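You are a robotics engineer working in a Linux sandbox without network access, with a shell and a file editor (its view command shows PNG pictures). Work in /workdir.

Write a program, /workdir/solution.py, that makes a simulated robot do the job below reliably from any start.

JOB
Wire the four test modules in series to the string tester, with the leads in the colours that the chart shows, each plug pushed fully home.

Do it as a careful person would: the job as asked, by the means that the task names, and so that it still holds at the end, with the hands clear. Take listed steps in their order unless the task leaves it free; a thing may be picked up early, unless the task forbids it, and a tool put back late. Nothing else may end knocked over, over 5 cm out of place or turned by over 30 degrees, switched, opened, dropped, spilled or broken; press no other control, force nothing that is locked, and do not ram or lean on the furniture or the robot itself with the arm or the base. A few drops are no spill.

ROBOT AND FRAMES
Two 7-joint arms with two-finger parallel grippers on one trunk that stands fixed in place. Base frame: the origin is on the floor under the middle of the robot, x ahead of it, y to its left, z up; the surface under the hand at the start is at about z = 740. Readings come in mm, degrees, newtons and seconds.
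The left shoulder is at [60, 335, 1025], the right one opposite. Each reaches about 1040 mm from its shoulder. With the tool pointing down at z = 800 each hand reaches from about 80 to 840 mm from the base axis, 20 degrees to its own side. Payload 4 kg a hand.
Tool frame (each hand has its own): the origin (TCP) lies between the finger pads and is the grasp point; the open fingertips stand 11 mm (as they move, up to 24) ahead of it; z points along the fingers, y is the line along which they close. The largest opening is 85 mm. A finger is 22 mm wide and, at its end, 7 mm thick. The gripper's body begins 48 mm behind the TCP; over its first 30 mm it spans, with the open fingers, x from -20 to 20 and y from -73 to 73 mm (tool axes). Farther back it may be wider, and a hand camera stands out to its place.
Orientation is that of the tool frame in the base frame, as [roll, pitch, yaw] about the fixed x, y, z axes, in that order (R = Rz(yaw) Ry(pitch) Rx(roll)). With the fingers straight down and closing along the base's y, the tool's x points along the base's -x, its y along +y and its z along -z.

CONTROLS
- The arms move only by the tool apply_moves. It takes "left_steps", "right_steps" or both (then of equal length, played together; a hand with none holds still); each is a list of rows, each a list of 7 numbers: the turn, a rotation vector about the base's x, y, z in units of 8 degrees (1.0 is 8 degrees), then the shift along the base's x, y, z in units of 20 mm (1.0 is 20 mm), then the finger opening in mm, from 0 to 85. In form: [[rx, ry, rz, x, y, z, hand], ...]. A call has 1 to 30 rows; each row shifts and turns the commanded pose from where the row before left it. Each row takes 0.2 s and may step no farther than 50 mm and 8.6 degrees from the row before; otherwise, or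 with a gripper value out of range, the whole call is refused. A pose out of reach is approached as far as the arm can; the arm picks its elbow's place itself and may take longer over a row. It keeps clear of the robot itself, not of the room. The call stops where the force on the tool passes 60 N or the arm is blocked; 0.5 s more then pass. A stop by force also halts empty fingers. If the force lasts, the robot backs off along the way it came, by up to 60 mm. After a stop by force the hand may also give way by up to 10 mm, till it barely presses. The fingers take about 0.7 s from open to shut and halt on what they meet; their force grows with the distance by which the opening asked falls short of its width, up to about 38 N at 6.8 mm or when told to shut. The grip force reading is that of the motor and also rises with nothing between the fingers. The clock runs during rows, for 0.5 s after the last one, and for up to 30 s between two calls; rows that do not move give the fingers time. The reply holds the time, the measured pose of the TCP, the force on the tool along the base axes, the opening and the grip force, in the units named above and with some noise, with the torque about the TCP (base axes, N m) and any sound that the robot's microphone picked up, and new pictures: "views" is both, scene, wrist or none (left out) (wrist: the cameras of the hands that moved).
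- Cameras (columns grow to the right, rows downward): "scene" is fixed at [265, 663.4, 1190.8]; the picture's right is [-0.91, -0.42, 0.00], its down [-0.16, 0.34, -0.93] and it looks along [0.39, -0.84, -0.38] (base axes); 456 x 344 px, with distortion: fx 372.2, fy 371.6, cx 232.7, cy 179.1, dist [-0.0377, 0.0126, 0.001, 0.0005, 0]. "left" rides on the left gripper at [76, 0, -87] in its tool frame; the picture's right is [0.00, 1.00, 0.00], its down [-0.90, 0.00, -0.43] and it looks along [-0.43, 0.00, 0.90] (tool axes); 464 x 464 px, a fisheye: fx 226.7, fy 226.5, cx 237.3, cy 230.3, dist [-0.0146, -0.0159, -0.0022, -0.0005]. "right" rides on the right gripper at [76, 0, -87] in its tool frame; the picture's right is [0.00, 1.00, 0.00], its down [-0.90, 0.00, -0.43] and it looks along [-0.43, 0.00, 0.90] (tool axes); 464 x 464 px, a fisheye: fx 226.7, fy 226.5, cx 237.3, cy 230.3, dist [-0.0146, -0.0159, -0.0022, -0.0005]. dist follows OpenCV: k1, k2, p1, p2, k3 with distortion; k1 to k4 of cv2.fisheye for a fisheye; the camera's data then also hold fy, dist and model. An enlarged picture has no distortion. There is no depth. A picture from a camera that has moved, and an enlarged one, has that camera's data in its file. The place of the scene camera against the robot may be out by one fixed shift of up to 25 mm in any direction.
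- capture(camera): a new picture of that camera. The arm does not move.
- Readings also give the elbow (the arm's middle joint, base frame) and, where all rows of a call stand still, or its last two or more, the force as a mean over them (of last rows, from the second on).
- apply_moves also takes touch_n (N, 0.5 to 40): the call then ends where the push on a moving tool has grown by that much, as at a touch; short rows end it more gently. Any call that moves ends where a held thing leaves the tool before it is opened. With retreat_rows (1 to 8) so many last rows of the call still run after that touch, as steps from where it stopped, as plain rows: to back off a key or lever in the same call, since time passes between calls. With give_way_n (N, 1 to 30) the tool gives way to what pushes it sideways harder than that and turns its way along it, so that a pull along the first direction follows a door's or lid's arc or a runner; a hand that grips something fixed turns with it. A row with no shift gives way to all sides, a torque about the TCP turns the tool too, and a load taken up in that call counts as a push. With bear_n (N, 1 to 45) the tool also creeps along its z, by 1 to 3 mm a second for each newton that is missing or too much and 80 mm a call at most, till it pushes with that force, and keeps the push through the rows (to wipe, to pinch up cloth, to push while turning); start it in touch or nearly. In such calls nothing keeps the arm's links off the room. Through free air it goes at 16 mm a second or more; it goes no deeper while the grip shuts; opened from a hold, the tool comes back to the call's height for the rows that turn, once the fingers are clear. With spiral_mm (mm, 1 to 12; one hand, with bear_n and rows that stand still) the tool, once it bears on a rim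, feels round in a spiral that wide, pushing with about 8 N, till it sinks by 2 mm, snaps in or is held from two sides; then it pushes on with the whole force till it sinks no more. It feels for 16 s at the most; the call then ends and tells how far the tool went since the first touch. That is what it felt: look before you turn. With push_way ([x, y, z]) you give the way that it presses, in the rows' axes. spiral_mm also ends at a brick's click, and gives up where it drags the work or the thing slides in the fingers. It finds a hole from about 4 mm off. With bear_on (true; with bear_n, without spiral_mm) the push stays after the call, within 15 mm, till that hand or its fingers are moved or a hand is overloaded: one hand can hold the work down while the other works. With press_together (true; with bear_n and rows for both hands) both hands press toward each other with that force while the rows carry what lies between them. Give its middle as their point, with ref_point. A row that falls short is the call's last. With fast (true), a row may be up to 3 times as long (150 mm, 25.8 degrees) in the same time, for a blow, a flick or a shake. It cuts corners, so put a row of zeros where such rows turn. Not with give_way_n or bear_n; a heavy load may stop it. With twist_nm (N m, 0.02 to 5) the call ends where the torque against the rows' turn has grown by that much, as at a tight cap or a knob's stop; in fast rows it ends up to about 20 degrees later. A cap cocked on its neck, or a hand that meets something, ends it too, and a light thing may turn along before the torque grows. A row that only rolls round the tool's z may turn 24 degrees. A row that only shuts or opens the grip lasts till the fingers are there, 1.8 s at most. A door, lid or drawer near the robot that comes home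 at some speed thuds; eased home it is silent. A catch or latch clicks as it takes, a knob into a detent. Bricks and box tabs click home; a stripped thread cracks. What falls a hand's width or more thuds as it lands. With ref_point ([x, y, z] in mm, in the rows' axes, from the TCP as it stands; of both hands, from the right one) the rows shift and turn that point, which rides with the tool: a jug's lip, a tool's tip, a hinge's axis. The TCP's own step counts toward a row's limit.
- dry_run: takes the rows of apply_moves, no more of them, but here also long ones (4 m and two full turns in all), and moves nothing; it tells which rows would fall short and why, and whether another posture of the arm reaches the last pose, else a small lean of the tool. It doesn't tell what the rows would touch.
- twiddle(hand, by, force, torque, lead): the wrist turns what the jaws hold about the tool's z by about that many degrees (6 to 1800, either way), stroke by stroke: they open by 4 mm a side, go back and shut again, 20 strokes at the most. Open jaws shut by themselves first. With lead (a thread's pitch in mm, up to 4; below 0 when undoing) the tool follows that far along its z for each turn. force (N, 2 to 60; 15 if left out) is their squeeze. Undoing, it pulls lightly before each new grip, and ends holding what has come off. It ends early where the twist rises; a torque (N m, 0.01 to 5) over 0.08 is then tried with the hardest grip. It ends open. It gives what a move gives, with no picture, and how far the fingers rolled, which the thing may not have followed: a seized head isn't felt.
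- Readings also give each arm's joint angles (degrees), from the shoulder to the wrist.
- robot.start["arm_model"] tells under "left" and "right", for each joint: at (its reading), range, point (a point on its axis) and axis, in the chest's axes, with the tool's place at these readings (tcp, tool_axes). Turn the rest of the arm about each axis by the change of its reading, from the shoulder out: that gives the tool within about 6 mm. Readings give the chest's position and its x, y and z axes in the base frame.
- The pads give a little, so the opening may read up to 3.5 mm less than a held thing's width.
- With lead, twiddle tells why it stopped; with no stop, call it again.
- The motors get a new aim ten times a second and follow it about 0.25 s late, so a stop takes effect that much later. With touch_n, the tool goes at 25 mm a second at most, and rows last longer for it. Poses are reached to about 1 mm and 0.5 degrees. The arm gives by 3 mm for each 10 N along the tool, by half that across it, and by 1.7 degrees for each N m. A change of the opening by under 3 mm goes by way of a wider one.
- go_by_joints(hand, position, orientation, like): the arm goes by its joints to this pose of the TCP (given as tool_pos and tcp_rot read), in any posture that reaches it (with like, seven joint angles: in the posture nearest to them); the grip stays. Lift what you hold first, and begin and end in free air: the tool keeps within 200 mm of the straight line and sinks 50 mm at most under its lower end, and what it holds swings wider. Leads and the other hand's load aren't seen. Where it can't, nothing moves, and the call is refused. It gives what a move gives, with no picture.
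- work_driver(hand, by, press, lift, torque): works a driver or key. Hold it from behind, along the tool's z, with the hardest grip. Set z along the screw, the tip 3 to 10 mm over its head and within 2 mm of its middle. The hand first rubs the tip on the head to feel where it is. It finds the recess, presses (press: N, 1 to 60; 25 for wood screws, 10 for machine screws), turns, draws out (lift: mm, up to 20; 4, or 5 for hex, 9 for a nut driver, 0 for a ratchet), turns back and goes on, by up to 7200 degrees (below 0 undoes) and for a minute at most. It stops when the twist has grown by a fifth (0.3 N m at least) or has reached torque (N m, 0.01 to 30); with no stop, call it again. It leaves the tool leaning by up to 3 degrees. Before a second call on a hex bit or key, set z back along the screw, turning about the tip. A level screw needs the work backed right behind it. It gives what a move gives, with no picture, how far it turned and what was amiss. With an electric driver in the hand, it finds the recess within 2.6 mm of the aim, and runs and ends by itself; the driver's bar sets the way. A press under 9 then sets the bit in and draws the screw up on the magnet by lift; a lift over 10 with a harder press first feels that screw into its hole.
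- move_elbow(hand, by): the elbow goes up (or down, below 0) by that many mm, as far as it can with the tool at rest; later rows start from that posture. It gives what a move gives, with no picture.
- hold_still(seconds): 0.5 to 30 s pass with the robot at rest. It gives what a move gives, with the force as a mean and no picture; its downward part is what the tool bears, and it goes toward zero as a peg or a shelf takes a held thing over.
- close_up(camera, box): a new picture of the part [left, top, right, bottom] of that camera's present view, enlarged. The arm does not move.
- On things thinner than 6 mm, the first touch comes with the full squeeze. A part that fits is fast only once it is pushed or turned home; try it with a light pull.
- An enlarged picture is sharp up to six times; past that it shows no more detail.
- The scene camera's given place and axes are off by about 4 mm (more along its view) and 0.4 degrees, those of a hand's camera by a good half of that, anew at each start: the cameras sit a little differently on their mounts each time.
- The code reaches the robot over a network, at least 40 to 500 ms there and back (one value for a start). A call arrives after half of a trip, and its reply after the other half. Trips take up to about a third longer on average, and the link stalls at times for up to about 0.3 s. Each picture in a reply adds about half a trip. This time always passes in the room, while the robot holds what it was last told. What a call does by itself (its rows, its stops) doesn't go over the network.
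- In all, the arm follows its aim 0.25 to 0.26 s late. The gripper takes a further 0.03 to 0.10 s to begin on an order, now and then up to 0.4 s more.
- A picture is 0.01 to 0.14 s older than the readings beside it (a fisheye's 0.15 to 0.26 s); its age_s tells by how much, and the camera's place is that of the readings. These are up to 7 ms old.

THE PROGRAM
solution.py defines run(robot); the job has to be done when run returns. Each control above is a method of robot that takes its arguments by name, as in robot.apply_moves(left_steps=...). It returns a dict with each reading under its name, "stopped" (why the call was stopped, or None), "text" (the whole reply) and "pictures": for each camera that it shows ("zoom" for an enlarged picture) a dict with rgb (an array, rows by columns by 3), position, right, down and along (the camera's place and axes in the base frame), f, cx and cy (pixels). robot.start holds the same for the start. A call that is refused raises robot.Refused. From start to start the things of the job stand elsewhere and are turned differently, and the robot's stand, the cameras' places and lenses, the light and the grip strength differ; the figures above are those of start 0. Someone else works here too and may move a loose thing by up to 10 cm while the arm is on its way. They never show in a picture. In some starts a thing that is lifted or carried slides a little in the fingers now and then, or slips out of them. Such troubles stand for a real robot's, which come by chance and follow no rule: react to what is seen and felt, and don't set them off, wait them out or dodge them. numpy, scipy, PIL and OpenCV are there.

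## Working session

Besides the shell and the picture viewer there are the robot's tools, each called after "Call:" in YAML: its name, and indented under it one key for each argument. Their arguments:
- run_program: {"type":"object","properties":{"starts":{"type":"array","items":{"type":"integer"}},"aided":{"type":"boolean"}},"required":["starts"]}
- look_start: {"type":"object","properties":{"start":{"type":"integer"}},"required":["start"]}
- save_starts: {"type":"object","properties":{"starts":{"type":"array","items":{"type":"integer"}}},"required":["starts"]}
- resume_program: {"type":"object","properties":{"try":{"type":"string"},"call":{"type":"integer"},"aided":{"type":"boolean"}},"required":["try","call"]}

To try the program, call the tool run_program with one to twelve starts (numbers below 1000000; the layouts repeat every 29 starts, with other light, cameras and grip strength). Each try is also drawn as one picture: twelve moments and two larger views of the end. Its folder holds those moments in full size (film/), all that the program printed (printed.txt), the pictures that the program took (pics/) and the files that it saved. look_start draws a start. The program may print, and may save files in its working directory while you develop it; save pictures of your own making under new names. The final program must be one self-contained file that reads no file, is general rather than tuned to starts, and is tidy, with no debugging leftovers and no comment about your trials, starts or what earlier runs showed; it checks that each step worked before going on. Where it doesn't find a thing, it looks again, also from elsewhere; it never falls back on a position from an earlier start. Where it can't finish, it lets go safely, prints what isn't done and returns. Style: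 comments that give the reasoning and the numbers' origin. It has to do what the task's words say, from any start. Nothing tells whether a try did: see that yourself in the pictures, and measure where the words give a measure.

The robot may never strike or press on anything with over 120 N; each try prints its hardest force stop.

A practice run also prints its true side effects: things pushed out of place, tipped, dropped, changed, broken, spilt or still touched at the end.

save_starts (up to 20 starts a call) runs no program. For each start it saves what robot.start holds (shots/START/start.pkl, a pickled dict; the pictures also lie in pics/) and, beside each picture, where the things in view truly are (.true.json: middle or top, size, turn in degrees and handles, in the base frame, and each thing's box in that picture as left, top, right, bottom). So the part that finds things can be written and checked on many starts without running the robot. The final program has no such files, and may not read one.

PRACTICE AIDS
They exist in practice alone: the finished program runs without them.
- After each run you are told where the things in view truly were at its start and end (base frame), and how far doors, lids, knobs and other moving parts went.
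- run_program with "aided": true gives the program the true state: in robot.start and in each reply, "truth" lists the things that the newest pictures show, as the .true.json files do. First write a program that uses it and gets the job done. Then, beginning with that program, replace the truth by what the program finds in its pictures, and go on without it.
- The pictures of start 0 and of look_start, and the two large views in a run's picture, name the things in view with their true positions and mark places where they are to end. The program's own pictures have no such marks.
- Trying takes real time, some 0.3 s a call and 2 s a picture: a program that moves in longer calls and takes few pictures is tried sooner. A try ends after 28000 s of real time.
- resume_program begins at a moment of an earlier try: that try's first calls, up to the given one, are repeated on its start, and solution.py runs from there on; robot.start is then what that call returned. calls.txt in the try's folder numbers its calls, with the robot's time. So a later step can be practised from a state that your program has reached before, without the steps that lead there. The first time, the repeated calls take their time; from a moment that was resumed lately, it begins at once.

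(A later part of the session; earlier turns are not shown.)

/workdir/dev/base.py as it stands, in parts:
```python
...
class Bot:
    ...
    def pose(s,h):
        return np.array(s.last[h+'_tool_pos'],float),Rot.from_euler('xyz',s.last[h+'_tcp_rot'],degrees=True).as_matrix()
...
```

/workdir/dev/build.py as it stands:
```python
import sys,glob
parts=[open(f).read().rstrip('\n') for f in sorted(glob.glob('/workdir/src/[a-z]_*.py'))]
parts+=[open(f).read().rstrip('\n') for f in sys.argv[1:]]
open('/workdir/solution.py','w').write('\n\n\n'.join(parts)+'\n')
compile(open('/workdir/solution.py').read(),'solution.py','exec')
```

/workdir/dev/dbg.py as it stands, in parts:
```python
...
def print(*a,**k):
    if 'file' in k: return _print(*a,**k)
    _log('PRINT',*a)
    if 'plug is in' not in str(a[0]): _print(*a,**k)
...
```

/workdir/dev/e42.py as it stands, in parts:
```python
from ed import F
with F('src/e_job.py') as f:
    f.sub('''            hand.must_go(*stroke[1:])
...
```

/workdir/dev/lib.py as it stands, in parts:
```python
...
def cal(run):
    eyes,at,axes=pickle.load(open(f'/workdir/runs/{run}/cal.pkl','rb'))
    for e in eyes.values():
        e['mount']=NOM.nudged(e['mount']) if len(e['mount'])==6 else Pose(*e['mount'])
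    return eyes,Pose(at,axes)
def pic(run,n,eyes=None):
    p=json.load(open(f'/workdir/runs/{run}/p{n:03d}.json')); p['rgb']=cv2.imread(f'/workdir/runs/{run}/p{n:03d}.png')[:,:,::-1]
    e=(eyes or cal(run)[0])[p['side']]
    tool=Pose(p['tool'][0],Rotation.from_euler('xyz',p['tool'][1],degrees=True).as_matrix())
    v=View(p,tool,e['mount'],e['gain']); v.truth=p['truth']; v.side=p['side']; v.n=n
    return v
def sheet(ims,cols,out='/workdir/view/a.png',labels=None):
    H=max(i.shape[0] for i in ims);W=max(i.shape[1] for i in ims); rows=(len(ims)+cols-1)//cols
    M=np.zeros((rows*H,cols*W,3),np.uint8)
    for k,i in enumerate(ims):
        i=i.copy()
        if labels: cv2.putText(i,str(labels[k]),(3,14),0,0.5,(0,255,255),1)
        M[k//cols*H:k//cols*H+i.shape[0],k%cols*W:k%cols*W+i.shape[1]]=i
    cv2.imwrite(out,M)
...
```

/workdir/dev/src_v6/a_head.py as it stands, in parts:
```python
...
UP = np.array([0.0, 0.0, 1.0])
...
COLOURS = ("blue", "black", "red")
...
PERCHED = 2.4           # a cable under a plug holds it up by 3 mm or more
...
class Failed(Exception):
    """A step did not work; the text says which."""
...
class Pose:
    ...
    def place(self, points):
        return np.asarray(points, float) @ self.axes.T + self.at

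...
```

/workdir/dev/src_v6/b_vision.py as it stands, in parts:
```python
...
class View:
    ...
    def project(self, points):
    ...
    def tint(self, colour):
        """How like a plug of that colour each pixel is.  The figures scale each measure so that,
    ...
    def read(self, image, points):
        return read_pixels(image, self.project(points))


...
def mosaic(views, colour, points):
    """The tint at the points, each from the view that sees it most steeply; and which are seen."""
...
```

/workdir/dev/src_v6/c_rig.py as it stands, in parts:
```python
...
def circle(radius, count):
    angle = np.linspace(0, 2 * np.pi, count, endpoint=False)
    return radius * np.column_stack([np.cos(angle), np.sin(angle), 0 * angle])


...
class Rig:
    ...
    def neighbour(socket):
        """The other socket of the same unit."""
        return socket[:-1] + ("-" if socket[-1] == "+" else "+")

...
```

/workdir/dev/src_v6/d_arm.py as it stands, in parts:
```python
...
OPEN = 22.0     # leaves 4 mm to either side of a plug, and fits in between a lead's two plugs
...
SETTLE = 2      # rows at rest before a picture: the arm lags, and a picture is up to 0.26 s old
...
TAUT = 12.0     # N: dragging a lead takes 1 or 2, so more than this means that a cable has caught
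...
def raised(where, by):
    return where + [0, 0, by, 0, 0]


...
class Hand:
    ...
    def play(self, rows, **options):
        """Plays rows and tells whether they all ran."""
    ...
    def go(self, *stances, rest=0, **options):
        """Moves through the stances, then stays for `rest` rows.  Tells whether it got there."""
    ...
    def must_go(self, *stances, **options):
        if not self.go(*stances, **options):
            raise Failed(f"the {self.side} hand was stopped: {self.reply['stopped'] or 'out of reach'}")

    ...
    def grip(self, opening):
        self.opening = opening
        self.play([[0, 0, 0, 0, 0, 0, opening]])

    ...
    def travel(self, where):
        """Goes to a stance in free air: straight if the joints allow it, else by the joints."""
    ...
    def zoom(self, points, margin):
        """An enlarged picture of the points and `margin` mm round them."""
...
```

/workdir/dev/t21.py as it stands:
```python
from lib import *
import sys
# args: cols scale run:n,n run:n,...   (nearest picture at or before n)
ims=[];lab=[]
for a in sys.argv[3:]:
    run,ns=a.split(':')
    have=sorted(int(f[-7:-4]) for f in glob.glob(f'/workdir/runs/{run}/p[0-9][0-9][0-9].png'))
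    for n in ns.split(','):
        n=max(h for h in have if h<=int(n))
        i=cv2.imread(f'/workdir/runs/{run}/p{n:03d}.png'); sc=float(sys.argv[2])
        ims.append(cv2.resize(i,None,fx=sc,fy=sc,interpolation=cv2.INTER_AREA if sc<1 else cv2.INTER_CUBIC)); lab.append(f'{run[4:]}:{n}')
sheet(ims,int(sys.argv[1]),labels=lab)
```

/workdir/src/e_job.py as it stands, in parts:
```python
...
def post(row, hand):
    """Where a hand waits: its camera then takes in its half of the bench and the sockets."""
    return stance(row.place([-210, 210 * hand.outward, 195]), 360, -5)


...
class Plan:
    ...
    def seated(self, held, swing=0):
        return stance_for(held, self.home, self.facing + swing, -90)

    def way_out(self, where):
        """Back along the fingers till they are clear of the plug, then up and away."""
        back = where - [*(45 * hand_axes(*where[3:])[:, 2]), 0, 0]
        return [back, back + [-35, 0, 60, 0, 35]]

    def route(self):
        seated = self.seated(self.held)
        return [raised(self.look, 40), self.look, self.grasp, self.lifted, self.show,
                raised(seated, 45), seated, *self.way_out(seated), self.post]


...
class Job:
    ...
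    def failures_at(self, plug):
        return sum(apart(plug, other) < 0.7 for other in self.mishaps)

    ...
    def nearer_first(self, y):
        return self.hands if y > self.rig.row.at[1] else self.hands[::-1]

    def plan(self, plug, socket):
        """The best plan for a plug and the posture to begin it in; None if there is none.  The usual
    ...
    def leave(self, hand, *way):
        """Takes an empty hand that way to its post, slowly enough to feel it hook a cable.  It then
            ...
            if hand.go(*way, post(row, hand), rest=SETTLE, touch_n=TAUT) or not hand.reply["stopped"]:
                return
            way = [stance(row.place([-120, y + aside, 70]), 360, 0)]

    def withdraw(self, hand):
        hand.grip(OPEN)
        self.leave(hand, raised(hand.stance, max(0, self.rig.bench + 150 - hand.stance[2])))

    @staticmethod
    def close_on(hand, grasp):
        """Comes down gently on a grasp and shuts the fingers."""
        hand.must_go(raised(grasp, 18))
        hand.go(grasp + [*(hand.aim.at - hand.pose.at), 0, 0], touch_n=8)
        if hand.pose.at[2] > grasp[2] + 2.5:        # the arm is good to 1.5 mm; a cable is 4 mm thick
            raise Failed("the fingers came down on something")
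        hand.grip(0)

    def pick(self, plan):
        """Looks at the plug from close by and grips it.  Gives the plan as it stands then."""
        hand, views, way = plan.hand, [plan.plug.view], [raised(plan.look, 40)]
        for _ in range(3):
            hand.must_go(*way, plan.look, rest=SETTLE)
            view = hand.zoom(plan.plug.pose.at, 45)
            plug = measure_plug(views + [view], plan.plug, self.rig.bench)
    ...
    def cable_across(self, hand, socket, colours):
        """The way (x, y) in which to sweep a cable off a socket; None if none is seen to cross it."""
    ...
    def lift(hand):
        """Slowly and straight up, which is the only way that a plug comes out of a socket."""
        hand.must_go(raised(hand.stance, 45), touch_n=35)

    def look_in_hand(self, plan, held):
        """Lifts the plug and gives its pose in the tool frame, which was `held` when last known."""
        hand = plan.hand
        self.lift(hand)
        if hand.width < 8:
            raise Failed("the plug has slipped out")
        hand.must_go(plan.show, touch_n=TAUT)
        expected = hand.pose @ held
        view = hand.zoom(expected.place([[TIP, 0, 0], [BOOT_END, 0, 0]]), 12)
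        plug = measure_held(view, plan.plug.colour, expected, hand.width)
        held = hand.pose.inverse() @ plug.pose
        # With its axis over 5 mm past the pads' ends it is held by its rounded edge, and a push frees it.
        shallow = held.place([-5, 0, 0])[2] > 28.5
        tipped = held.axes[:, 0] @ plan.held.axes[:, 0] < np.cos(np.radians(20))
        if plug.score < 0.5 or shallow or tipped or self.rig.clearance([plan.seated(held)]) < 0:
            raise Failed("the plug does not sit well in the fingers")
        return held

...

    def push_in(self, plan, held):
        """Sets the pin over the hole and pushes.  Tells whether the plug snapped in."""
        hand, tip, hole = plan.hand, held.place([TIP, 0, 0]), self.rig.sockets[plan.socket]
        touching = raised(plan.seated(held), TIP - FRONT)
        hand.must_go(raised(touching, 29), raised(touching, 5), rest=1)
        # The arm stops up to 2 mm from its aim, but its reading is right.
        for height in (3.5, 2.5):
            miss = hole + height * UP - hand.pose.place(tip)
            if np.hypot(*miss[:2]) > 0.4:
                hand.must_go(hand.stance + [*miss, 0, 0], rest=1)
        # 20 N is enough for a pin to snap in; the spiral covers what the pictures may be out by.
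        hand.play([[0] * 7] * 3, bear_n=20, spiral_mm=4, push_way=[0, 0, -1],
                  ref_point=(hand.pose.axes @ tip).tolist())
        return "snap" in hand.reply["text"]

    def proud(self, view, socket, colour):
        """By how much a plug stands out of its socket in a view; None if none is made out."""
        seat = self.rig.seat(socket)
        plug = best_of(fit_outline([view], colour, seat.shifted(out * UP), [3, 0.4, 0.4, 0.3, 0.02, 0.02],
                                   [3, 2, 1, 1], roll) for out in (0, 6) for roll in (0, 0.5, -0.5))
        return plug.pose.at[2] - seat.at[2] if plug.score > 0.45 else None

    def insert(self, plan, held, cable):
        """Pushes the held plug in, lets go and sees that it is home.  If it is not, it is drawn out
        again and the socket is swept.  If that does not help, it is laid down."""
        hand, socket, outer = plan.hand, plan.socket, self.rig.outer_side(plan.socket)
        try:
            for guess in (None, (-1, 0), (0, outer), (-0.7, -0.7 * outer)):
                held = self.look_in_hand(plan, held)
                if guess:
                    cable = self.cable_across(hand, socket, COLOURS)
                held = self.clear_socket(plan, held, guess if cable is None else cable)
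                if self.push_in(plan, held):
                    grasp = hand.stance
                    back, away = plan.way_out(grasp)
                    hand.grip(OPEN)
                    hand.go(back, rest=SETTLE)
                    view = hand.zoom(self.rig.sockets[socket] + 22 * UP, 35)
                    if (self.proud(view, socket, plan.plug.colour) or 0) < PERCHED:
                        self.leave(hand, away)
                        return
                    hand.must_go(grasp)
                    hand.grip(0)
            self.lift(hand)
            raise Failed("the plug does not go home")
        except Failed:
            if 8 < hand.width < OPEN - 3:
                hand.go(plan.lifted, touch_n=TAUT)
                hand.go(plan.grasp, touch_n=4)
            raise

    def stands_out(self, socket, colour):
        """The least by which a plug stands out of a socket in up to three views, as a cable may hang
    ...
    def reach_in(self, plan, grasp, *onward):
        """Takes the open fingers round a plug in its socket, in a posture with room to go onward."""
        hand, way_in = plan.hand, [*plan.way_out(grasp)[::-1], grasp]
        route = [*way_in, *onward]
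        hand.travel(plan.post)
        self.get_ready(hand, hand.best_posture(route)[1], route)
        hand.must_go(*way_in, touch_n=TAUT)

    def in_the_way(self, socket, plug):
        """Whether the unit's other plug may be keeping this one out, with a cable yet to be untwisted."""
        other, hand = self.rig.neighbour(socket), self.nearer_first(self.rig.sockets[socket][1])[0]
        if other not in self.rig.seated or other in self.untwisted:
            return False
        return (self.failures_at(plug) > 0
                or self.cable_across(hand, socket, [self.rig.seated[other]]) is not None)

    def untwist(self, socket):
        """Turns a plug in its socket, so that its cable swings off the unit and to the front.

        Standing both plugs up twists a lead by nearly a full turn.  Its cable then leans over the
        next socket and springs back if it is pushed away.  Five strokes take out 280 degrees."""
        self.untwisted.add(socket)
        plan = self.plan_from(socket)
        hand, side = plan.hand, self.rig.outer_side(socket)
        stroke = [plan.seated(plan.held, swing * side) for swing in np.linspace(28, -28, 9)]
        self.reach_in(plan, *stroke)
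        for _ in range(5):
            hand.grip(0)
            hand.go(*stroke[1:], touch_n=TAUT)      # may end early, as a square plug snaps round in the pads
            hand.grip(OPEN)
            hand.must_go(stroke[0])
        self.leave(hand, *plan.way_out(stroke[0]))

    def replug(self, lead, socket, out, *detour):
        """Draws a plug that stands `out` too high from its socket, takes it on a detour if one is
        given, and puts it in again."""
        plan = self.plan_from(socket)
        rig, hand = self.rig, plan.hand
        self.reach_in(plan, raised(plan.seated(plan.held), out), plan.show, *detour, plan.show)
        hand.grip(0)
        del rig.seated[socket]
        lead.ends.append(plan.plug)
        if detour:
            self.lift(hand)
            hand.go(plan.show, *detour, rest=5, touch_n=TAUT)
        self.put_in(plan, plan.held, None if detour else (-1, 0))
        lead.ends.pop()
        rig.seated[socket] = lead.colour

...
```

View /workdir/view/a.png

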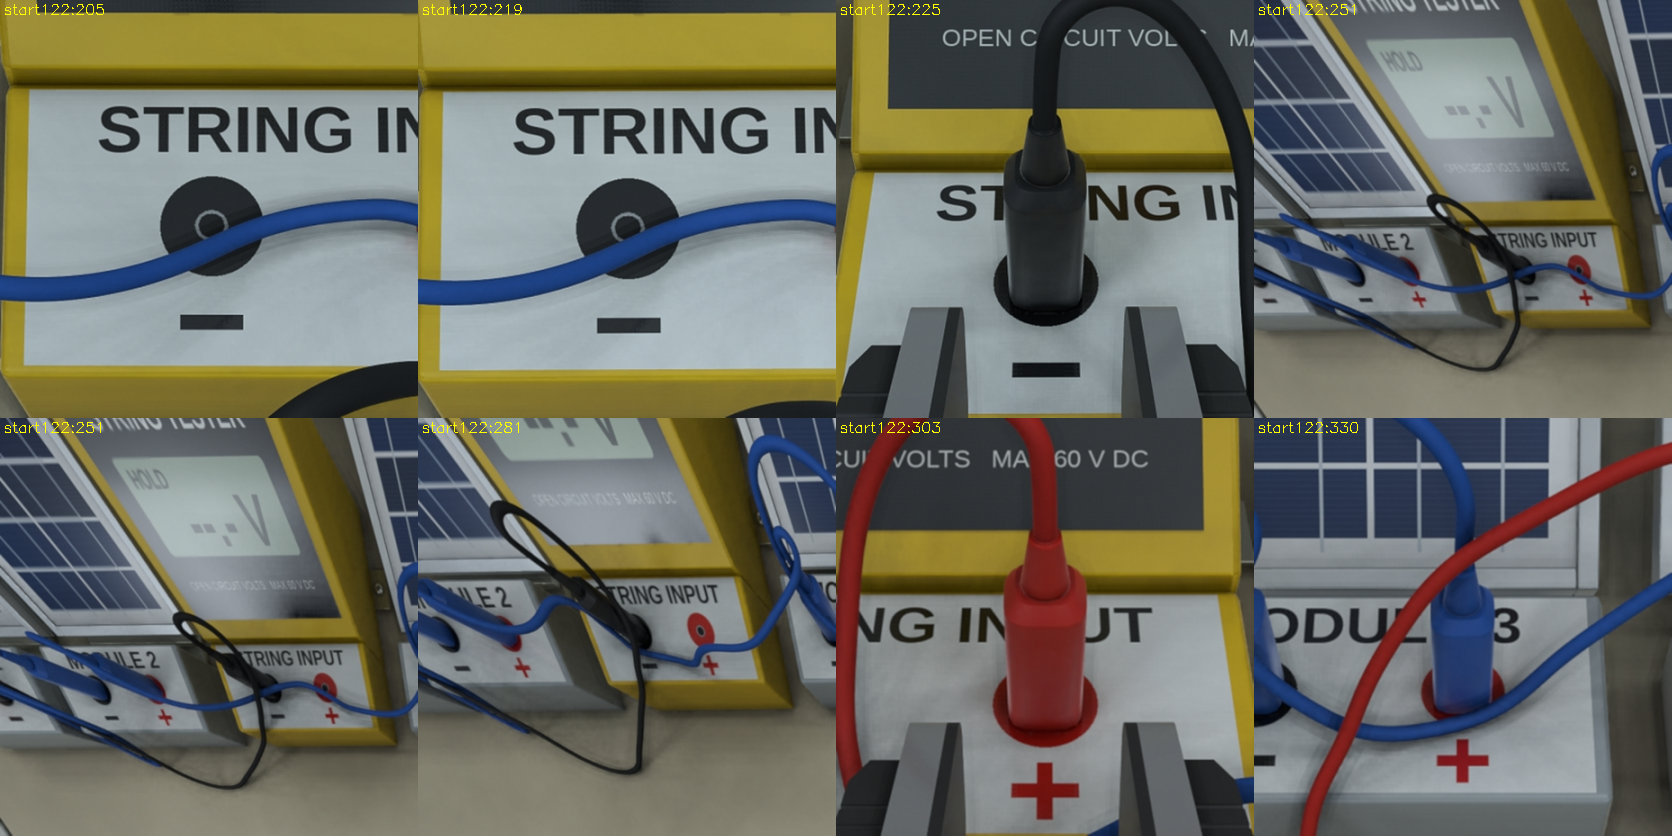

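```bash
cd /workdir; grep -H "UNTWIST\|REPLUG\|FISH" runs/03[0-9]_*/dbg.txt runs/028_*/dbg.txt | cut -c1-90; sed -n 140,185p runs/035_start209/calls.txt | tr '\n' ';'
```

```text
runs/033_start68/dbg.txt:[183   765s   826r]   UNTWIST module 4 -
runs/034_start74/dbg.txt:[174   370s   359r]   UNTWIST module 3 +
runs/034_start74/dbg.txt:[436   942s  1035r]   REPLUG tester +
runs/034_start76/dbg.txt:[286   658s   678r]   UNTWIST module 1 +
runs/034_start83/dbg.txt:[175   379s   339r]   UNTWIST module 3 +
runs/034_start93/dbg.txt:[117   245s   203r]   UNTWIST module 2 -
runs/034_start93/dbg.txt:[254   561s   533r]   UNTWIST module 1 +
runs/034_start94/dbg.txt:[135   294s   248r]   UNTWIST module 3 +
runs/034_start94/dbg.txt:[283   660s   619r]   UNTWIST module 1 +
runs/034_start97/dbg.txt:[220   486s   510r]   UNTWIST module 2 -
runs/034_start97/dbg.txt:[311   728s   756r]   UNTWIST module 4 -
runs/037_start122/dbg.txt:[118   248s   293r]   UNTWIST module 2 -
runs/037_start122/dbg.txt:[275   628s   742r]   UNTWIST tester -
runs/028_start61/dbg.txt:[155   399s   377r]   REPLUG module 3 -
runs/028_start61/dbg.txt:[155   399s   377r]   FISH blue[478.1  55.2 746.6] b0 p0 s0.00 er
runs/028_start66/dbg.txt:[292   615s   715r]   REPLUG module 2 -
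runs/028_start66/dbg.txt:[292   615s   715r]   FISH blue[478.   34.9 747.1] b0 p0 s0.00 er
runs/028_start68/dbg.txt:[248   512s   707r]   REPLUG module 3 -
runs/028_start68/dbg.txt:[248   512s   707r]   FISH blue[ 528.  -275.3  747.7] b0 p0 s0.00
runs/028_start70/dbg.txt:[349   806s   793r]   REPLUG module 3 +
140 283.3 s apply_moves;141 286.7 s apply_moves;142 289.1 s apply_moves;143 291.8 s apply_moves;144 291.8 s close_up;145 292.0 s close_up;146 293.9 s apply_moves;147 295.2 s apply_moves;148 298.5 s apply_moves;149 300.9 s apply_moves;150 303.8 s apply_moves;151 303.9 s close_up;152 304.1 s close_up;153 306.1 s apply_moves;154 307.1 s apply_moves;155 308.1 s apply_moves;156 326.6 s apply_moves;157 329.1 s apply_moves;158 330.3 s apply_moves;159 344.0 s apply_moves;160 346.3 s apply_moves;161 346.4 s close_up;162 347.9 s apply_moves;163 349.7 s apply_moves;164 349.8 s close_up;165 352.5 s apply_moves;166 352.6 s close_up;167 354.0 s apply_moves;168 358.8 s go_by_joints;169 360.0 s apply_moves;170 362.2 s apply_moves;171 362.3 s capture;172 362.4 s capture;173 363.2 s close_up;174 363.6 s close_up;175 366.7 s go_by_joints;176 369.7 s apply_moves;177 369.8 s close_up;178 370.9 s apply_moves;179 372.3 s apply_moves;180 373.3 s apply_moves;181 375.7 s apply_moves;182 380.6 s apply_moves;183 380.7 s close_up;184 382.8 s apply_moves;185 383.8 s apply_moves;
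```

```bash
cd /workdir; cat > solution.py <<'E'
import numpy as np
def run(robot):
    print(robot.start['text'])
    for i,c in enumerate(('left','right','scene')):
        o=robot.capture(camera=c)
        for t in o['truth']:
            if 'black banana' in t['name']: print(c,t)
    robot.close_up(camera='left',box=[160,150,320,310])
E
```

```text
(no output)
```

Call:
resume_program:
  try: "035_start209"
  call: 156
  aided: true

```text
start 209: the program ran to its end; ended at 327 s after 4 calls; force stops 0; side effects: black lead b is still touched; link lead1 is still touched; picture: runs/038_start209/film.png
truly, at the start (base frame, mm): black tester lead middle [545.0, -5.0, 743.0]; black banana plug middle [543.0, 139.0, 747.0], turned 32.0 degrees; black banana plug middle [585.0, 133.0, 747.0], turned 130.0 degrees; red tester lead middle [552.0, -314.0, 743.0]; red banana plug middle [513.0, -448.0, 747.0], turned 113.0 degrees; red banana plug middle [554.0, -461.0, 747.0], turned 111.0 degrees; blue link lead middle [678.0, 81.0, 743.0]; blue banana plug middle [635.0, 194.0, 747.0], turned 162.0 degrees; blue banana plug middle [676.0, 204.0, 747.0], turned 60.0 degrees; blue link lead middle [670.0, -177.0, 765.0]; blue banana plug middle [641.0, -89.0, 747.0], turned -164.0 degrees; blue banana plug middle [679.0, -72.0, 747.0], turned -170.0 degrees; blue link lead middle [619.0, -216.0, 744.0]; blue banana plug middle [590.0, -334.0, 747.0], turned 155.0 degrees; blue banana plug middle [632.0, -338.0, 747.0], turned 146.0 degrees
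truly, at the end (base frame, mm): black tester lead middle [651.0, -52.0, 765.0]; black banana plug middle [542.0, 136.0, 747.0], turned 59.0 degrees; black banana plug middle [746.0, -79.0, 792.0], turned -2.0 degrees; red tester lead middle [552.0, -314.0, 743.0]; red banana plug middle [513.0, -448.0, 747.0], turned 113.0 degrees; red banana plug middle [554.0, -461.0, 747.0], turned 111.0 degrees; blue link lead middle [678.0, 81.0, 743.0]; blue banana plug middle [635.0, 194.0, 747.0], turned 162.0 degrees; blue banana plug middle [676.0, 204.0, 747.0], turned 60.0 degrees; blue link lead middle [732.0, -117.0, 807.0]; blue banana plug middle [748.0, 25.0, 790.0], turned 16.0 degrees; blue banana plug middle [748.0, -235.0, 790.0], turned 0.0 degrees; blue link lead middle [750.0, -310.0, 821.0]; blue banana plug middle [748.0, -425.0, 789.0], turned 90.0 degrees; blue banana plug middle [748.0, -285.0, 790.0], turned 155.0 degrees; corner cap middle [567.0, -650.0, 747.0], turned 4.0 degrees
clock: 326.6
left_tool_pos: [725.2, -78.3, 805.1]
left_tcp_rot: [178.2, -62.9, 0.1]
left_force: [6.7, -9.9, 5.0]
left_mean force: [0.29, 1.16, 6.92]
left_ft_torque: [-0.24, -0.18, -0.21]
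left_opening: 14.4
left_grasp_force: 25.7
left_joint angles: [44.6, 64.6, -1.7, 81.0, 114.6, 43.3, -144.8]
left_elbow: [338.1, 68.4, 1205.9]
right_tool_pos: [488.7, -480.4, 999.4]
right_tcp_rot: [-180.0, 0.2, 0.1]
right_force: [-0.9, 1.6, -0.4]
right_mean force: [-0.02, -0.08, 0.01]
right_ft_torque: [0.01, -0.02, 0.0]
right_opening: 22.5
right_grasp_force: 0.1
right_joint angles: [-11.6, 22.2, 11.4, 87.7, -4.5, 70.8, 23.7]
right_elbow: [217.3, -366.4, 1415.0]
left joints allow a turn about the tool's z of: [360.0, -90.0]
the left tool went since the first touch: [-2.7, 1.8, -5.0]
chest position: [-0.0, -0.4, 1024.7]
chest axes: [[1.0, 0.0, 0.0], [0.0, 1.0, 0.0002], [0.0, -0.0002, 1.0]]
left {'name': 'black banana plug', 'centre': [542.0, 136.0, 747.0], 'size': [14.0, 14.0, 61.0], 'yaw': 59.0, 'tilt': 90, 'foot_top_z': [740.0, 754.0]}
left {'name': 'black banana plug', 'centre': [746.0, -79.0, 792.0], 'size': [14.0, 14.0, 61.0], 'yaw': -2.0, 'tilt': 5, 'foot_top_z': [761.0, 823.0]}
right {'name': 'black banana plug', 'centre': [542.0, 136.0, 747.0], 'size': [14.0, 14.0, 61.0], 'yaw': 59.0, 'tilt': 90, 'foot_top_z': [740.0, 754.0]}
right {'name': 'black banana plug', 'centre': [746.0, -79.0, 792.0], 'size': [14.0, 14.0, 61.0], 'yaw': -2.0, 'tilt': 5, 'foot_top_z': [761.0, 823.0]}
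scene {'name': 'black banana plug', 'centre': [542.0, 136.0, 747.0], 'size': [14.0, 14.0, 61.0], 'yaw': 59.0, 'tilt': 90, 'foot_top_z': [740.0, 754.0]}
scene {'name': 'black banana plug', 'centre': [746.0, -79.0, 792.0], 'size': [14.0, 14.0, 61.0], 'yaw': -2.0, 'tilt': 5, 'foot_top_z': [761.0, 823.0]}
```

```bash
cd /workdir; cat > solution.py <<'E'
import numpy as np
def show(robot,o,tag):
    t=[t['centre']+[t['tilt']] for t in robot.capture(camera='left')['truth'] if 'black banana' in t['name'] and t['centre'][0]>700]
    print(tag,o['clock'],o['left_tool_pos'],o['left_force'],o['left_opening'],t,[l for l in o['text'].split('\n') if 'heard' in l or 'stopped' in l or 'went' in l])
def run(robot):
    o=robot.apply_moves(left_steps=[[0,0,0,2.7/20,-1.8/20,0,0]],touch_n=12); show(robot,o,'centre')
    robot.close_up(camera='left',box=[160,150,320,310])
    o=robot.apply_moves(left_steps=[[0]*7]*3,bear_n=20,push_way=[0,0,-1]); show(robot,o,'press')
    o=robot.apply_moves(left_steps=[[0,0,0,0,0,0,22]]); show(robot,o,'open')
    o=robot.apply_moves(left_steps=[[0,0,0,-2,0,.9,22]]+[[0,0,0,0,0,0,22]]*2); show(robot,o,'back')
    robot.close_up(camera='left',box=[160,110,320,270])
E
```

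```text
(no output)
```

Call:
resume_program:
  try: "035_start209"
  call: 156
  aided: true

```text
start 209: the program ran to its end; ended at 332 s after 10 calls; force stops 0; side effects: link lead1 is still touched; picture: runs/039_start209/film.png
truly, at the start (base frame, mm): black tester lead middle [545.0, -5.0, 743.0]; black banana plug middle [543.0, 139.0, 747.0], turned 32.0 degrees; black banana plug middle [585.0, 133.0, 747.0], turned 130.0 degrees; red tester lead middle [552.0, -314.0, 743.0]; red banana plug middle [513.0, -448.0, 747.0], turned 113.0 degrees; red banana plug middle [554.0, -461.0, 747.0], turned 111.0 degrees; blue link lead middle [678.0, 81.0, 743.0]; blue banana plug middle [635.0, 194.0, 747.0], turned 162.0 degrees; blue banana plug middle [676.0, 204.0, 747.0], turned 60.0 degrees; blue link lead middle [670.0, -177.0, 765.0]; blue banana plug middle [641.0, -89.0, 747.0], turned -164.0 degrees; blue banana plug middle [679.0, -72.0, 747.0], turned -170.0 degrees; blue link lead middle [619.0, -216.0, 744.0]; blue banana plug middle [590.0, -334.0, 747.0], turned 155.0 degrees; blue banana plug middle [632.0, -338.0, 747.0], turned 146.0 degrees
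truly, at the end (base frame, mm): black tester lead middle [640.0, -53.0, 767.0]; black banana plug middle [542.0, 136.0, 747.0], turned 37.0 degrees; black banana plug middle [748.0, -80.0, 790.0], turned -2.0 degrees; red tester lead middle [552.0, -314.0, 743.0]; red banana plug middle [513.0, -448.0, 747.0], turned 113.0 degrees; red banana plug middle [554.0, -461.0, 747.0], turned 111.0 degrees; blue link lead middle [678.0, 81.0, 743.0]; blue banana plug middle [635.0, 194.0, 747.0], turned 162.0 degrees; blue banana plug middle [676.0, 204.0, 747.0], turned 60.0 degrees; blue link lead middle [714.0, -111.0, 809.0]; blue banana plug middle [748.0, 25.0, 790.0], turned 16.0 degrees; blue banana plug middle [748.0, -235.0, 790.0], turned 0.0 degrees; blue link lead middle [750.0, -310.0, 821.0]; blue banana plug middle [748.0, -425.0, 789.0], turned 90.0 degrees; blue banana plug middle [748.0, -285.0, 790.0], turned 155.0 degrees; corner cap middle [567.0, -650.0, 747.0], turned 4.0 degrees
centre 327.5 [725.5, -78.5, 805.3] [0.5, -6.3, 8.0] 14.4 [[746.0, -79.0, 792.0, 4]] []
press 329.0 [726.6, -78.5, 802.4] [-1.0, -3.9, 14.4] 14.4 [[747.0, -79.0, 790.0, 2]] ['heard: snap']
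open 330.6 [726.6, -78.5, 802.2] [-0.7, -0.3, 0.5] 21.9 [[748.0, -80.0, 790.0, 1]] []
back 331.9 [684.8, -71.0, 805.0] [0.3, -0.3, 0.0] 21.9 [[748.0, -80.0, 790.0, 1]] []
```

```bash
cd /workdir/dev; python3 - <<'E'
from lib import *
run='037_start122'
eyes,row=cal(run); v=pic(run,251,eyes)
hole=row.place([0,-25,0]); ring=hole+circle(12.2,48)
for c in COLOURS: print(c,np.round(mosaic([v],c,ring)[0],1))
px=v.project(hole).astype(int); s=60
ims=[]
for img in (np.clip(v.rgb,0,255).astype('uint8')[:,:,::-1],cv2.cvtColor((v.tint('black')*230).astype('uint8'),cv2.COLOR_GRAY2BGR)):
    im=cv2.resize(img[px[1]-s:px[1]+s,px[0]-s:px[0]+s],None,fx=4,fy=4,interpolation=cv2.INTER_CUBIC)
    for u,w in (v.project(ring)-px+s+.5)*4: cv2.circle(im,(int(u),int(w)),1,(0,255,0),-1)
    ims.append(im)
sheet(ims,2)
E
```

```text
blue [0.  0.  0.  0.  0.  0.  0.  0.  0.  0.  0.5 1.1 0.9 0.2 0.1 0.  0.  0.  0.  0.  0.  0.  0.  0.  0.  0.  0.  0.1 0.3 0.9 1.  0.4 0.1 0.  0.  0.  0.  0.  0.  0.  0.  0.  0.  0.  0.  0.  0.  0. ]
black [0.  0.  0.  0.  0.1 0.1 0.1 0.1 0.2 0.5 0.4 0.  0.  0.6 0.5 0.3 0.2 0.2 0.2 0.2 0.1 0.1 0.1 0.1 0.1 0.1 0.3 0.5 0.5 0.1 0.  0.4 0.4 0.3 0.2 0.1 0.1 0.1 0.  0.  0.  0.  0.  0.  0.  0.  0.  0. ]
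red [0. 0. 0. 0. 0. 0. 0. 0. 0. 0. 0. 0. 0. 0. 0. 0. 0. 0. 0. 0. 0. 0. 0. 0. 0. 0. 0. 0. 0. 0. 0. 0. 0. 0. 0. 0. 0. 0. 0. 0. 0. 0. 0. 0. 0. 0. 0. 0.]
```

View /workdir/view/a.png

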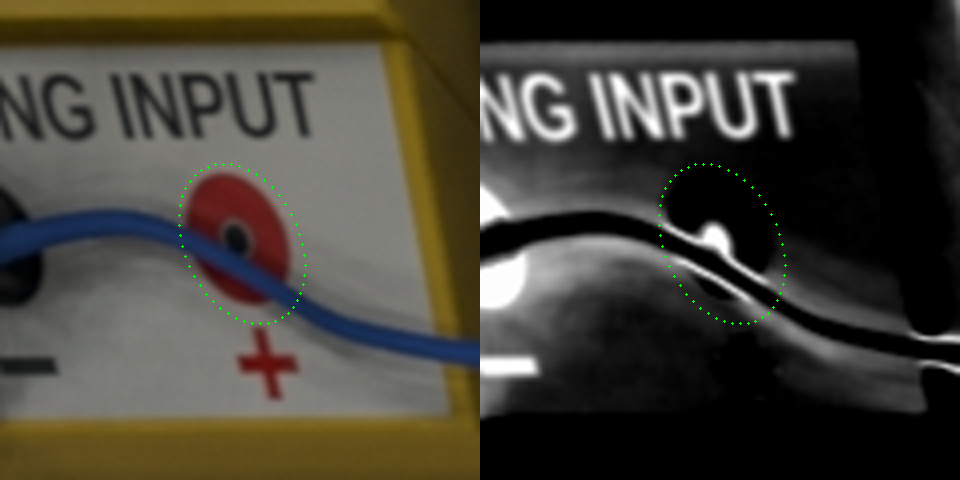

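```bash
cd /workdir; python3 - <<'E'
p='src/e_job.py'; s=open(p).read()
def sub(a,b):
    global s
    assert s.count(a)==1,(s.count(a),a)
    s=s.replace(a,b)
sub('''    def route(self):
''','''    def way_in(self, where):
        """Onto a plug that is in its socket.  Coming in level, the fingers would wrap a cable that
        hangs in front of it round the plug and pinch it; so they pass over that and come down."""
        over = raised(where, 20)
        return [*self.way_out(over)[::-1], over, where]

    def route(self):
''')
sub('''    def push_in(self, plan, held):
''','''    @staticmethod
    def press(hand, **options):
        """Pushes straight down and tells whether a plug snapped in; 20 N is enough for that."""
        hand.play([[0] * 7] * 3, bear_n=20, push_way=[0, 0, -1], **options)
        return "snap" in hand.reply["text"]

    def push_in(self, plan, held):
''')
sub('''        # 20 N is enough for a pin to snap in; the spiral covers what the pictures may be out by.
        hand.play([[0] * 7] * 3, bear_n=20, spiral_mm=4, push_way=[0, 0, -1],
                  ref_point=(hand.pose.axes @ tip).tolist())
        return "snap" in hand.reply["text"]
''','''        # The spiral covers what the pictures may be out by.
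        if self.press(hand, spiral_mm=4, ref_point=(hand.pose.axes @ tip).tolist()):
            return True
        # With the pin in, it takes a cable at the plug's edge for a rim and never pushes fully.
        return hand.pose.place(tip)[2] < hole[2] - 8 and self.press(hand)
''')
sub('''    def insert(self, plan, held, cable):
''','''    def let_go(self, plan):
        """Lets go of a plug that has snapped in and tells whether it is home; if not, takes it again."""
        hand, grasp = plan.hand, plan.hand.stance
        back, away = plan.way_out(grasp)
        hand.grip(OPEN)
        hand.go(back, rest=SETTLE)
        view = hand.zoom(self.rig.sockets[plan.socket] + 22 * UP, 35)
        if (self.proud(view, plan.socket, plan.plug.colour) or 0) < PERCHED:
            self.leave(hand, away)
            return True
        hand.must_go(*plan.way_in(grasp)[1:], touch_n=TAUT)
        hand.grip(0)
        return False

    def insert(self, plan, held, cable):
''')
a=s.index('''                if self.push_in(plan, held):
                    grasp = hand.stance''')
b=s.index('''            self.lift(hand)
            raise Failed("the plug does not go home")''')
s=s[:a]+'''                if self.push_in(plan, held) and self.let_go(plan):
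                    return
'''+s[b:]
sub('''        hand, way_in = plan.hand, [*plan.way_out(grasp)[::-1], grasp]
''','''        hand, way_in = plan.hand, plan.way_in(grasp)
''')
a=s.index('    def in_the_way(self'); b=s.index('    def untwist(self')
s=s[:a]+'''    def in_the_way(self, socket, plug):
        """Whether the unit's other plug may be keeping this one out, with a cable yet to be untwisted.
        A black one is suspected only after a failure, as any cable's shadow can pass for it."""
        other, hand = self.rig.neighbour(socket), self.nearer_first(self.rig.sockets[socket][1])[0]
        colour = self.rig.seated.get(other)
        if colour is None or other in self.untwisted:
            return False
        return (self.failures_at(plug) > 0
                or colour != "black" and self.cable_across(hand, socket, [colour]) is not None)

'''+s[b:]
sub('''        """Draws a plug that stands `out` too high from its socket, takes it on a detour if one is
        given, and puts it in again."""''','''        """Presses home a plug that stands `out` too high.  If that fails, or if a detour is given,
        draws it from its socket, takes it on the detour and puts it in again."""''')
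sub('''        hand.grip(0)
        del rig.seated[socket]
''','''        hand.grip(0)
        if not detour and self.press(hand) and self.let_go(plan):
            return
        del rig.seated[socket]
''')
open(p,'w').write(s)
E
cat > dev/x_unt.py <<'E'
def _w(j):
    j.untwist('tester -')
    for h in j.hands: h.travel(post(j.rig.row,h))
    j.stands_out('tester -','black')
Job.work=_w
E
python3 dev/res.py 037_start122 251 dev/x_unt.py
```

```text
['module 2 -', 'module 1 +', 'module 3 -', 'module 2 +', 'module 3 +', 'module 4 -', 'tester -', 'module 1 -']
```

Call:
resume_program:
  try: "037_start122"
  call: 251
  aided: true

```text
start 122: the program ran to its end; ended at 647 s after 37 calls; force stops 0; side effects: none; picture: runs/040_start122/film.png
truly, at the start (base frame, mm): black tester lead middle [545.0, -5.0, 743.0]; black banana plug middle [543.0, 139.0, 747.0], turned 32.0 degrees; black banana plug middle [585.0, 133.0, 747.0], turned 130.0 degrees; red tester lead middle [552.0, -314.0, 743.0]; red banana plug middle [513.0, -448.0, 747.0], turned 113.0 degrees; red banana plug middle [554.0, -461.0, 747.0], turned 111.0 degrees; blue link lead middle [678.0, 81.0, 743.0]; blue banana plug middle [635.0, 194.0, 747.0], turned 162.0 degrees; blue banana plug middle [676.0, 204.0, 747.0], turned 60.0 degrees; blue link lead middle [670.0, -177.0, 765.0]; blue banana plug middle [641.0, -89.0, 747.0], turned -164.0 degrees; blue banana plug middle [679.0, -72.0, 747.0], turned -170.0 degrees; blue link lead middle [619.0, -216.0, 744.0]; blue banana plug middle [590.0, -334.0, 747.0], turned 155.0 degrees; blue banana plug middle [632.0, -338.0, 747.0], turned 146.0 degrees
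truly, at the end (base frame, mm): black tester lead middle [745.0, 16.0, 832.0]; black banana plug middle [748.0, 165.0, 790.0], turned 2.0 degrees; black banana plug middle [748.0, -80.0, 790.0], turned -119.0 degrees; red tester lead middle [552.0, -314.0, 743.0]; red banana plug middle [513.0, -448.0, 747.0], turned 113.0 degrees; red banana plug middle [554.0, -461.0, 747.0], turned 111.0 degrees; blue link lead middle [729.0, 119.0, 804.0]; blue banana plug middle [748.0, 215.0, 790.0], turned 23.0 degrees; blue banana plug middle [748.0, 75.0, 790.0], turned 83.0 degrees; blue link lead middle [735.0, -119.0, 808.0]; blue banana plug middle [748.0, 25.0, 790.0], turned 24.0 degrees; blue banana plug middle [748.0, -235.0, 790.0], turned -1.0 degrees; blue link lead middle [750.0, -307.0, 821.0]; blue banana plug middle [748.0, -425.0, 789.0], turned 90.0 degrees; blue banana plug middle [748.0, -285.0, 790.0], turned 91.0 degrees; corner cap middle [567.0, -650.0, 747.0], turned 4.0 degrees
untwist
real 551
```

```bash
cd /workdir; cat runs/040_start122/dbg.txt | cut -c1-160; cd dev; python3 t21.py 2 1 040_start122:33,34
```

```text
[  4   551s   450r]      mv 3 [537.5, 104.9, 970.8] F [-1.3, -0.5, -0.5] w 21.8
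[  5   553s   451r]      mv 7 [487.1, -504.7, 1004.4] F [-0.9, 0.2, 0.0] w 22.0
[  6   564s   455r]    joints left [  -9.   62.  -94.   79. -112.  -97.  108.] -> [ -10.   60.  -91.   80. -115.  -94.  109.]
[  7   580s   464r]      mv 14 [733.7, -88.5, 803.5] F [-0.4, -0.4, 2.0] w 21.8
[  8   581s   467r]      mv 1 [733.4, -88.9, 803.9] F [-1.5, 1.1, 3.6] w 16.0
[  9   583s   472r]      mv 8 [730.2, -71.8, 804.7] F [-6.8, 4.3, 6.9] w 14.3
[ 10   586s   476r]      mv 1 [728.2, -71.6, 804.6] F [0.0, 1.3, 0.2] w 21.6
[ 11   588s   480r]      mv 7 [733.3, -87.8, 802.5] F [1.2, -1.7, 1.2] w 21.8
[ 12   589s   482r]      mv 1 [733.7, -87.8, 803.1] F [-1.5, 0.4, 1.8] w 16.4
[ 13   590s   486r]    >> apply_moves stopped in row 5 (left hand): the held thing left the tool; the commanded pose is now the measured one
[ 13   590s   486r]      mv 8 [727.1, -84.1, 803.8] F [-5.4, 0.7, 4.2] w 14.6
[ 14   592s   489r]      mv 1 [726.3, -84.3, 804.2] F [-0.4, 0.6, 0.2] w 22.1
[ 15   594s   492r]      mv 3 [736.0, -86.3, 801.1] F [-0.4, -0.1, 0.5] w 22.1
[ 16   595s   495r]      mv 1 [736.0, -87.5, 802.2] F [-1.1, -1.6, 1.5] w 14.2
[ 17   597s   500r]      mv 8 [735.0, -73.6, 802.2] F [0.7, -3.6, 2.1] w 14.0
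[ 18   599s   503r]      mv 1 [734.8, -73.7, 802.1] F [-1.6, -1.2, -0.4] w 22.1
[ 19   602s   508r]      mv 7 [737.3, -86.5, 802.6] F [-0.2, -0.5, 0.1] w 22.5
[ 20   603s   510r]      mv 1 [737.3, -86.3, 803.6] F [0.0, -0.3, 0.6] w 15.4
[ 21   604s   513r]    >> apply_moves stopped in row 2 (left hand): the held thing left the tool; the commanded pose is now the measured one
[ 21   604s   513r]      mv 8 [738.2, -84.6, 803.5] F [0.8, -0.1, 1.9] w 15.3
[ 22   605s   515r]      mv 1 [737.6, -86.2, 803.0] F [-0.1, -1.5, -0.1] w 21.9
[ 23   606s   516r]      mv 1 [732.8, -88.2, 801.8] F [-0.2, -1.6, -0.7] w 21.9
[ 24   608s   520r]      mv 1 [732.6, -87.7, 802.2] F [-0.3, 0.6, 0.2] w 14.1
[ 25   610s   525r]      mv 8 [732.6, -71.8, 802.3] F [-0.1, 3.3, 0.2] w 14.1
[ 26   612s   527r]      mv 1 [732.5, -72.0, 802.5] F [-0.8, 0.2, 1.0] w 22.1
[ 27   614s   531r]      mv 7 [732.5, -88.9, 802.0] F [-0.4, -0.2, -0.6] w 22.1
[ 28   630s   541r]      mv 15 [537.5, 103.1, 970.0] F [-0.2, 0.8, -0.5] w 22.1
[ 28   630s   541r]   UNTWIST tester -
[ 29   632s   542r]      mv 7 [537.0, -312.1, 972.9] F [0.8, 0.3, 0.1] w 22.0
[ 30   634s   543r]      mv 6 [486.7, -477.5, 1002.6] F [0.1, 1.2, 0.0] w 22.0
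[ 31   636s   544r]      mv 8 [611.3, -79.0, 890.6] F [-0.5, 1.1, -0.9] w 22.1
[ 32   636s   544r]   proud tester - 0.3383822199984934 [[748.0, -80.0, 790.0]]
[ 33   637s   545r]      mv 1 [611.3, -79.1, 890.9] F [0.1, 0.3, -0.1] w 22.1
[ 34   647s   549r]      mv 9 [536.8, 103.3, 968.4] F [-0.2, -0.4, -0.5] w 22.1
[ 37   647s   551r] END [['bla', [748.0, 165.0, 790.0], [748.0, -80.0, 790.0]], ['red', [513.0, -448.0, 747.0], [554.0, -461.0, 747.0]], ['blu', [748.0, 215.0, 
```

View /workdir/view/a.png

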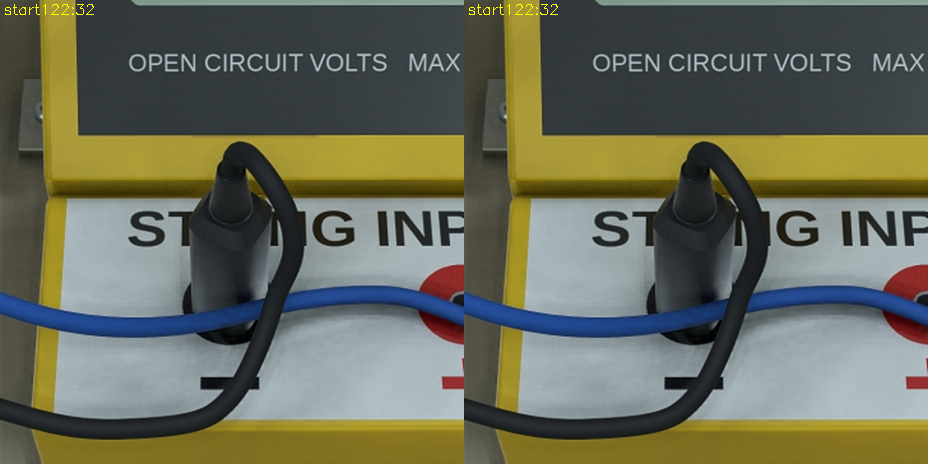

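```bash
cd /workdir; python3 dev/res.py 037_start209 400
```

```text
['module 3 -', 'module 2 +', 'module 3 +', 'module 4 -', 'tester -', 'module 1 -', 'tester +', 'module 4 +', 'module 2 -', 'module 1 +', 'module 4 -', 'module 4 +', 'module 3 +', 'module 3 -', 'tester +', 'tester -', 'module 2 +', 'module 2 -', 'module 1 -', 'module 1 +']
```

Call:
resume_program:
  try: "035_start209"
  call: 355
  aided: true

```text
start 209: the program ran to its end; ended at 837 s after 73 calls; force stops 0; side effects: none; picture: runs/041_start209/film.png
truly, at the start (base frame, mm): black tester lead middle [545.0, -5.0, 743.0]; black banana plug middle [543.0, 139.0, 747.0], turned 32.0 degrees; black banana plug middle [585.0, 133.0, 747.0], turned 130.0 degrees; red tester lead middle [552.0, -314.0, 743.0]; red banana plug middle [513.0, -448.0, 747.0], turned 113.0 degrees; red banana plug middle [554.0, -461.0, 747.0], turned 111.0 degrees; blue link lead middle [678.0, 81.0, 743.0]; blue banana plug middle [635.0, 194.0, 747.0], turned 162.0 degrees; blue banana plug middle [676.0, 204.0, 747.0], turned 60.0 degrees; blue link lead middle [670.0, -177.0, 765.0]; blue banana plug middle [641.0, -89.0, 747.0], turned -164.0 degrees; blue banana plug middle [679.0, -72.0, 747.0], turned -170.0 degrees; blue link lead middle [619.0, -216.0, 744.0]; blue banana plug middle [590.0, -334.0, 747.0], turned 155.0 degrees; blue banana plug middle [632.0, -338.0, 747.0], turned 146.0 degrees
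truly, at the end (base frame, mm): black tester lead middle [721.0, 9.0, 796.0]; black banana plug middle [748.0, 165.0, 790.0], turned 0.0 degrees; black banana plug middle [748.0, -80.0, 790.0], turned -16.0 degrees; red tester lead middle [716.0, -222.0, 801.0]; red banana plug middle [748.0, -375.0, 789.0], turned -179.0 degrees; red banana plug middle [748.0, -130.0, 790.0], turned 179.0 degrees; blue link lead middle [727.0, 115.0, 798.0]; blue banana plug middle [748.0, 75.0, 790.0], turned 0.0 degrees; blue banana plug middle [748.0, 215.0, 790.0], turned -180.0 degrees; blue link lead middle [706.0, -94.0, 802.0]; blue banana plug middle [748.0, 25.0, 790.0], turned 13.0 degrees; blue banana plug middle [748.0, -235.0, 790.0], turned -18.0 degrees; blue link lead middle [749.0, -306.0, 820.0]; blue banana plug middle [748.0, -425.0, 790.0], turned 90.0 degrees; blue banana plug middle [748.0, -285.0, 790.0], turned 155.0 degrees; corner cap middle [567.0, -650.0, 747.0], turned 4.0 degrees
replug
real 127
```

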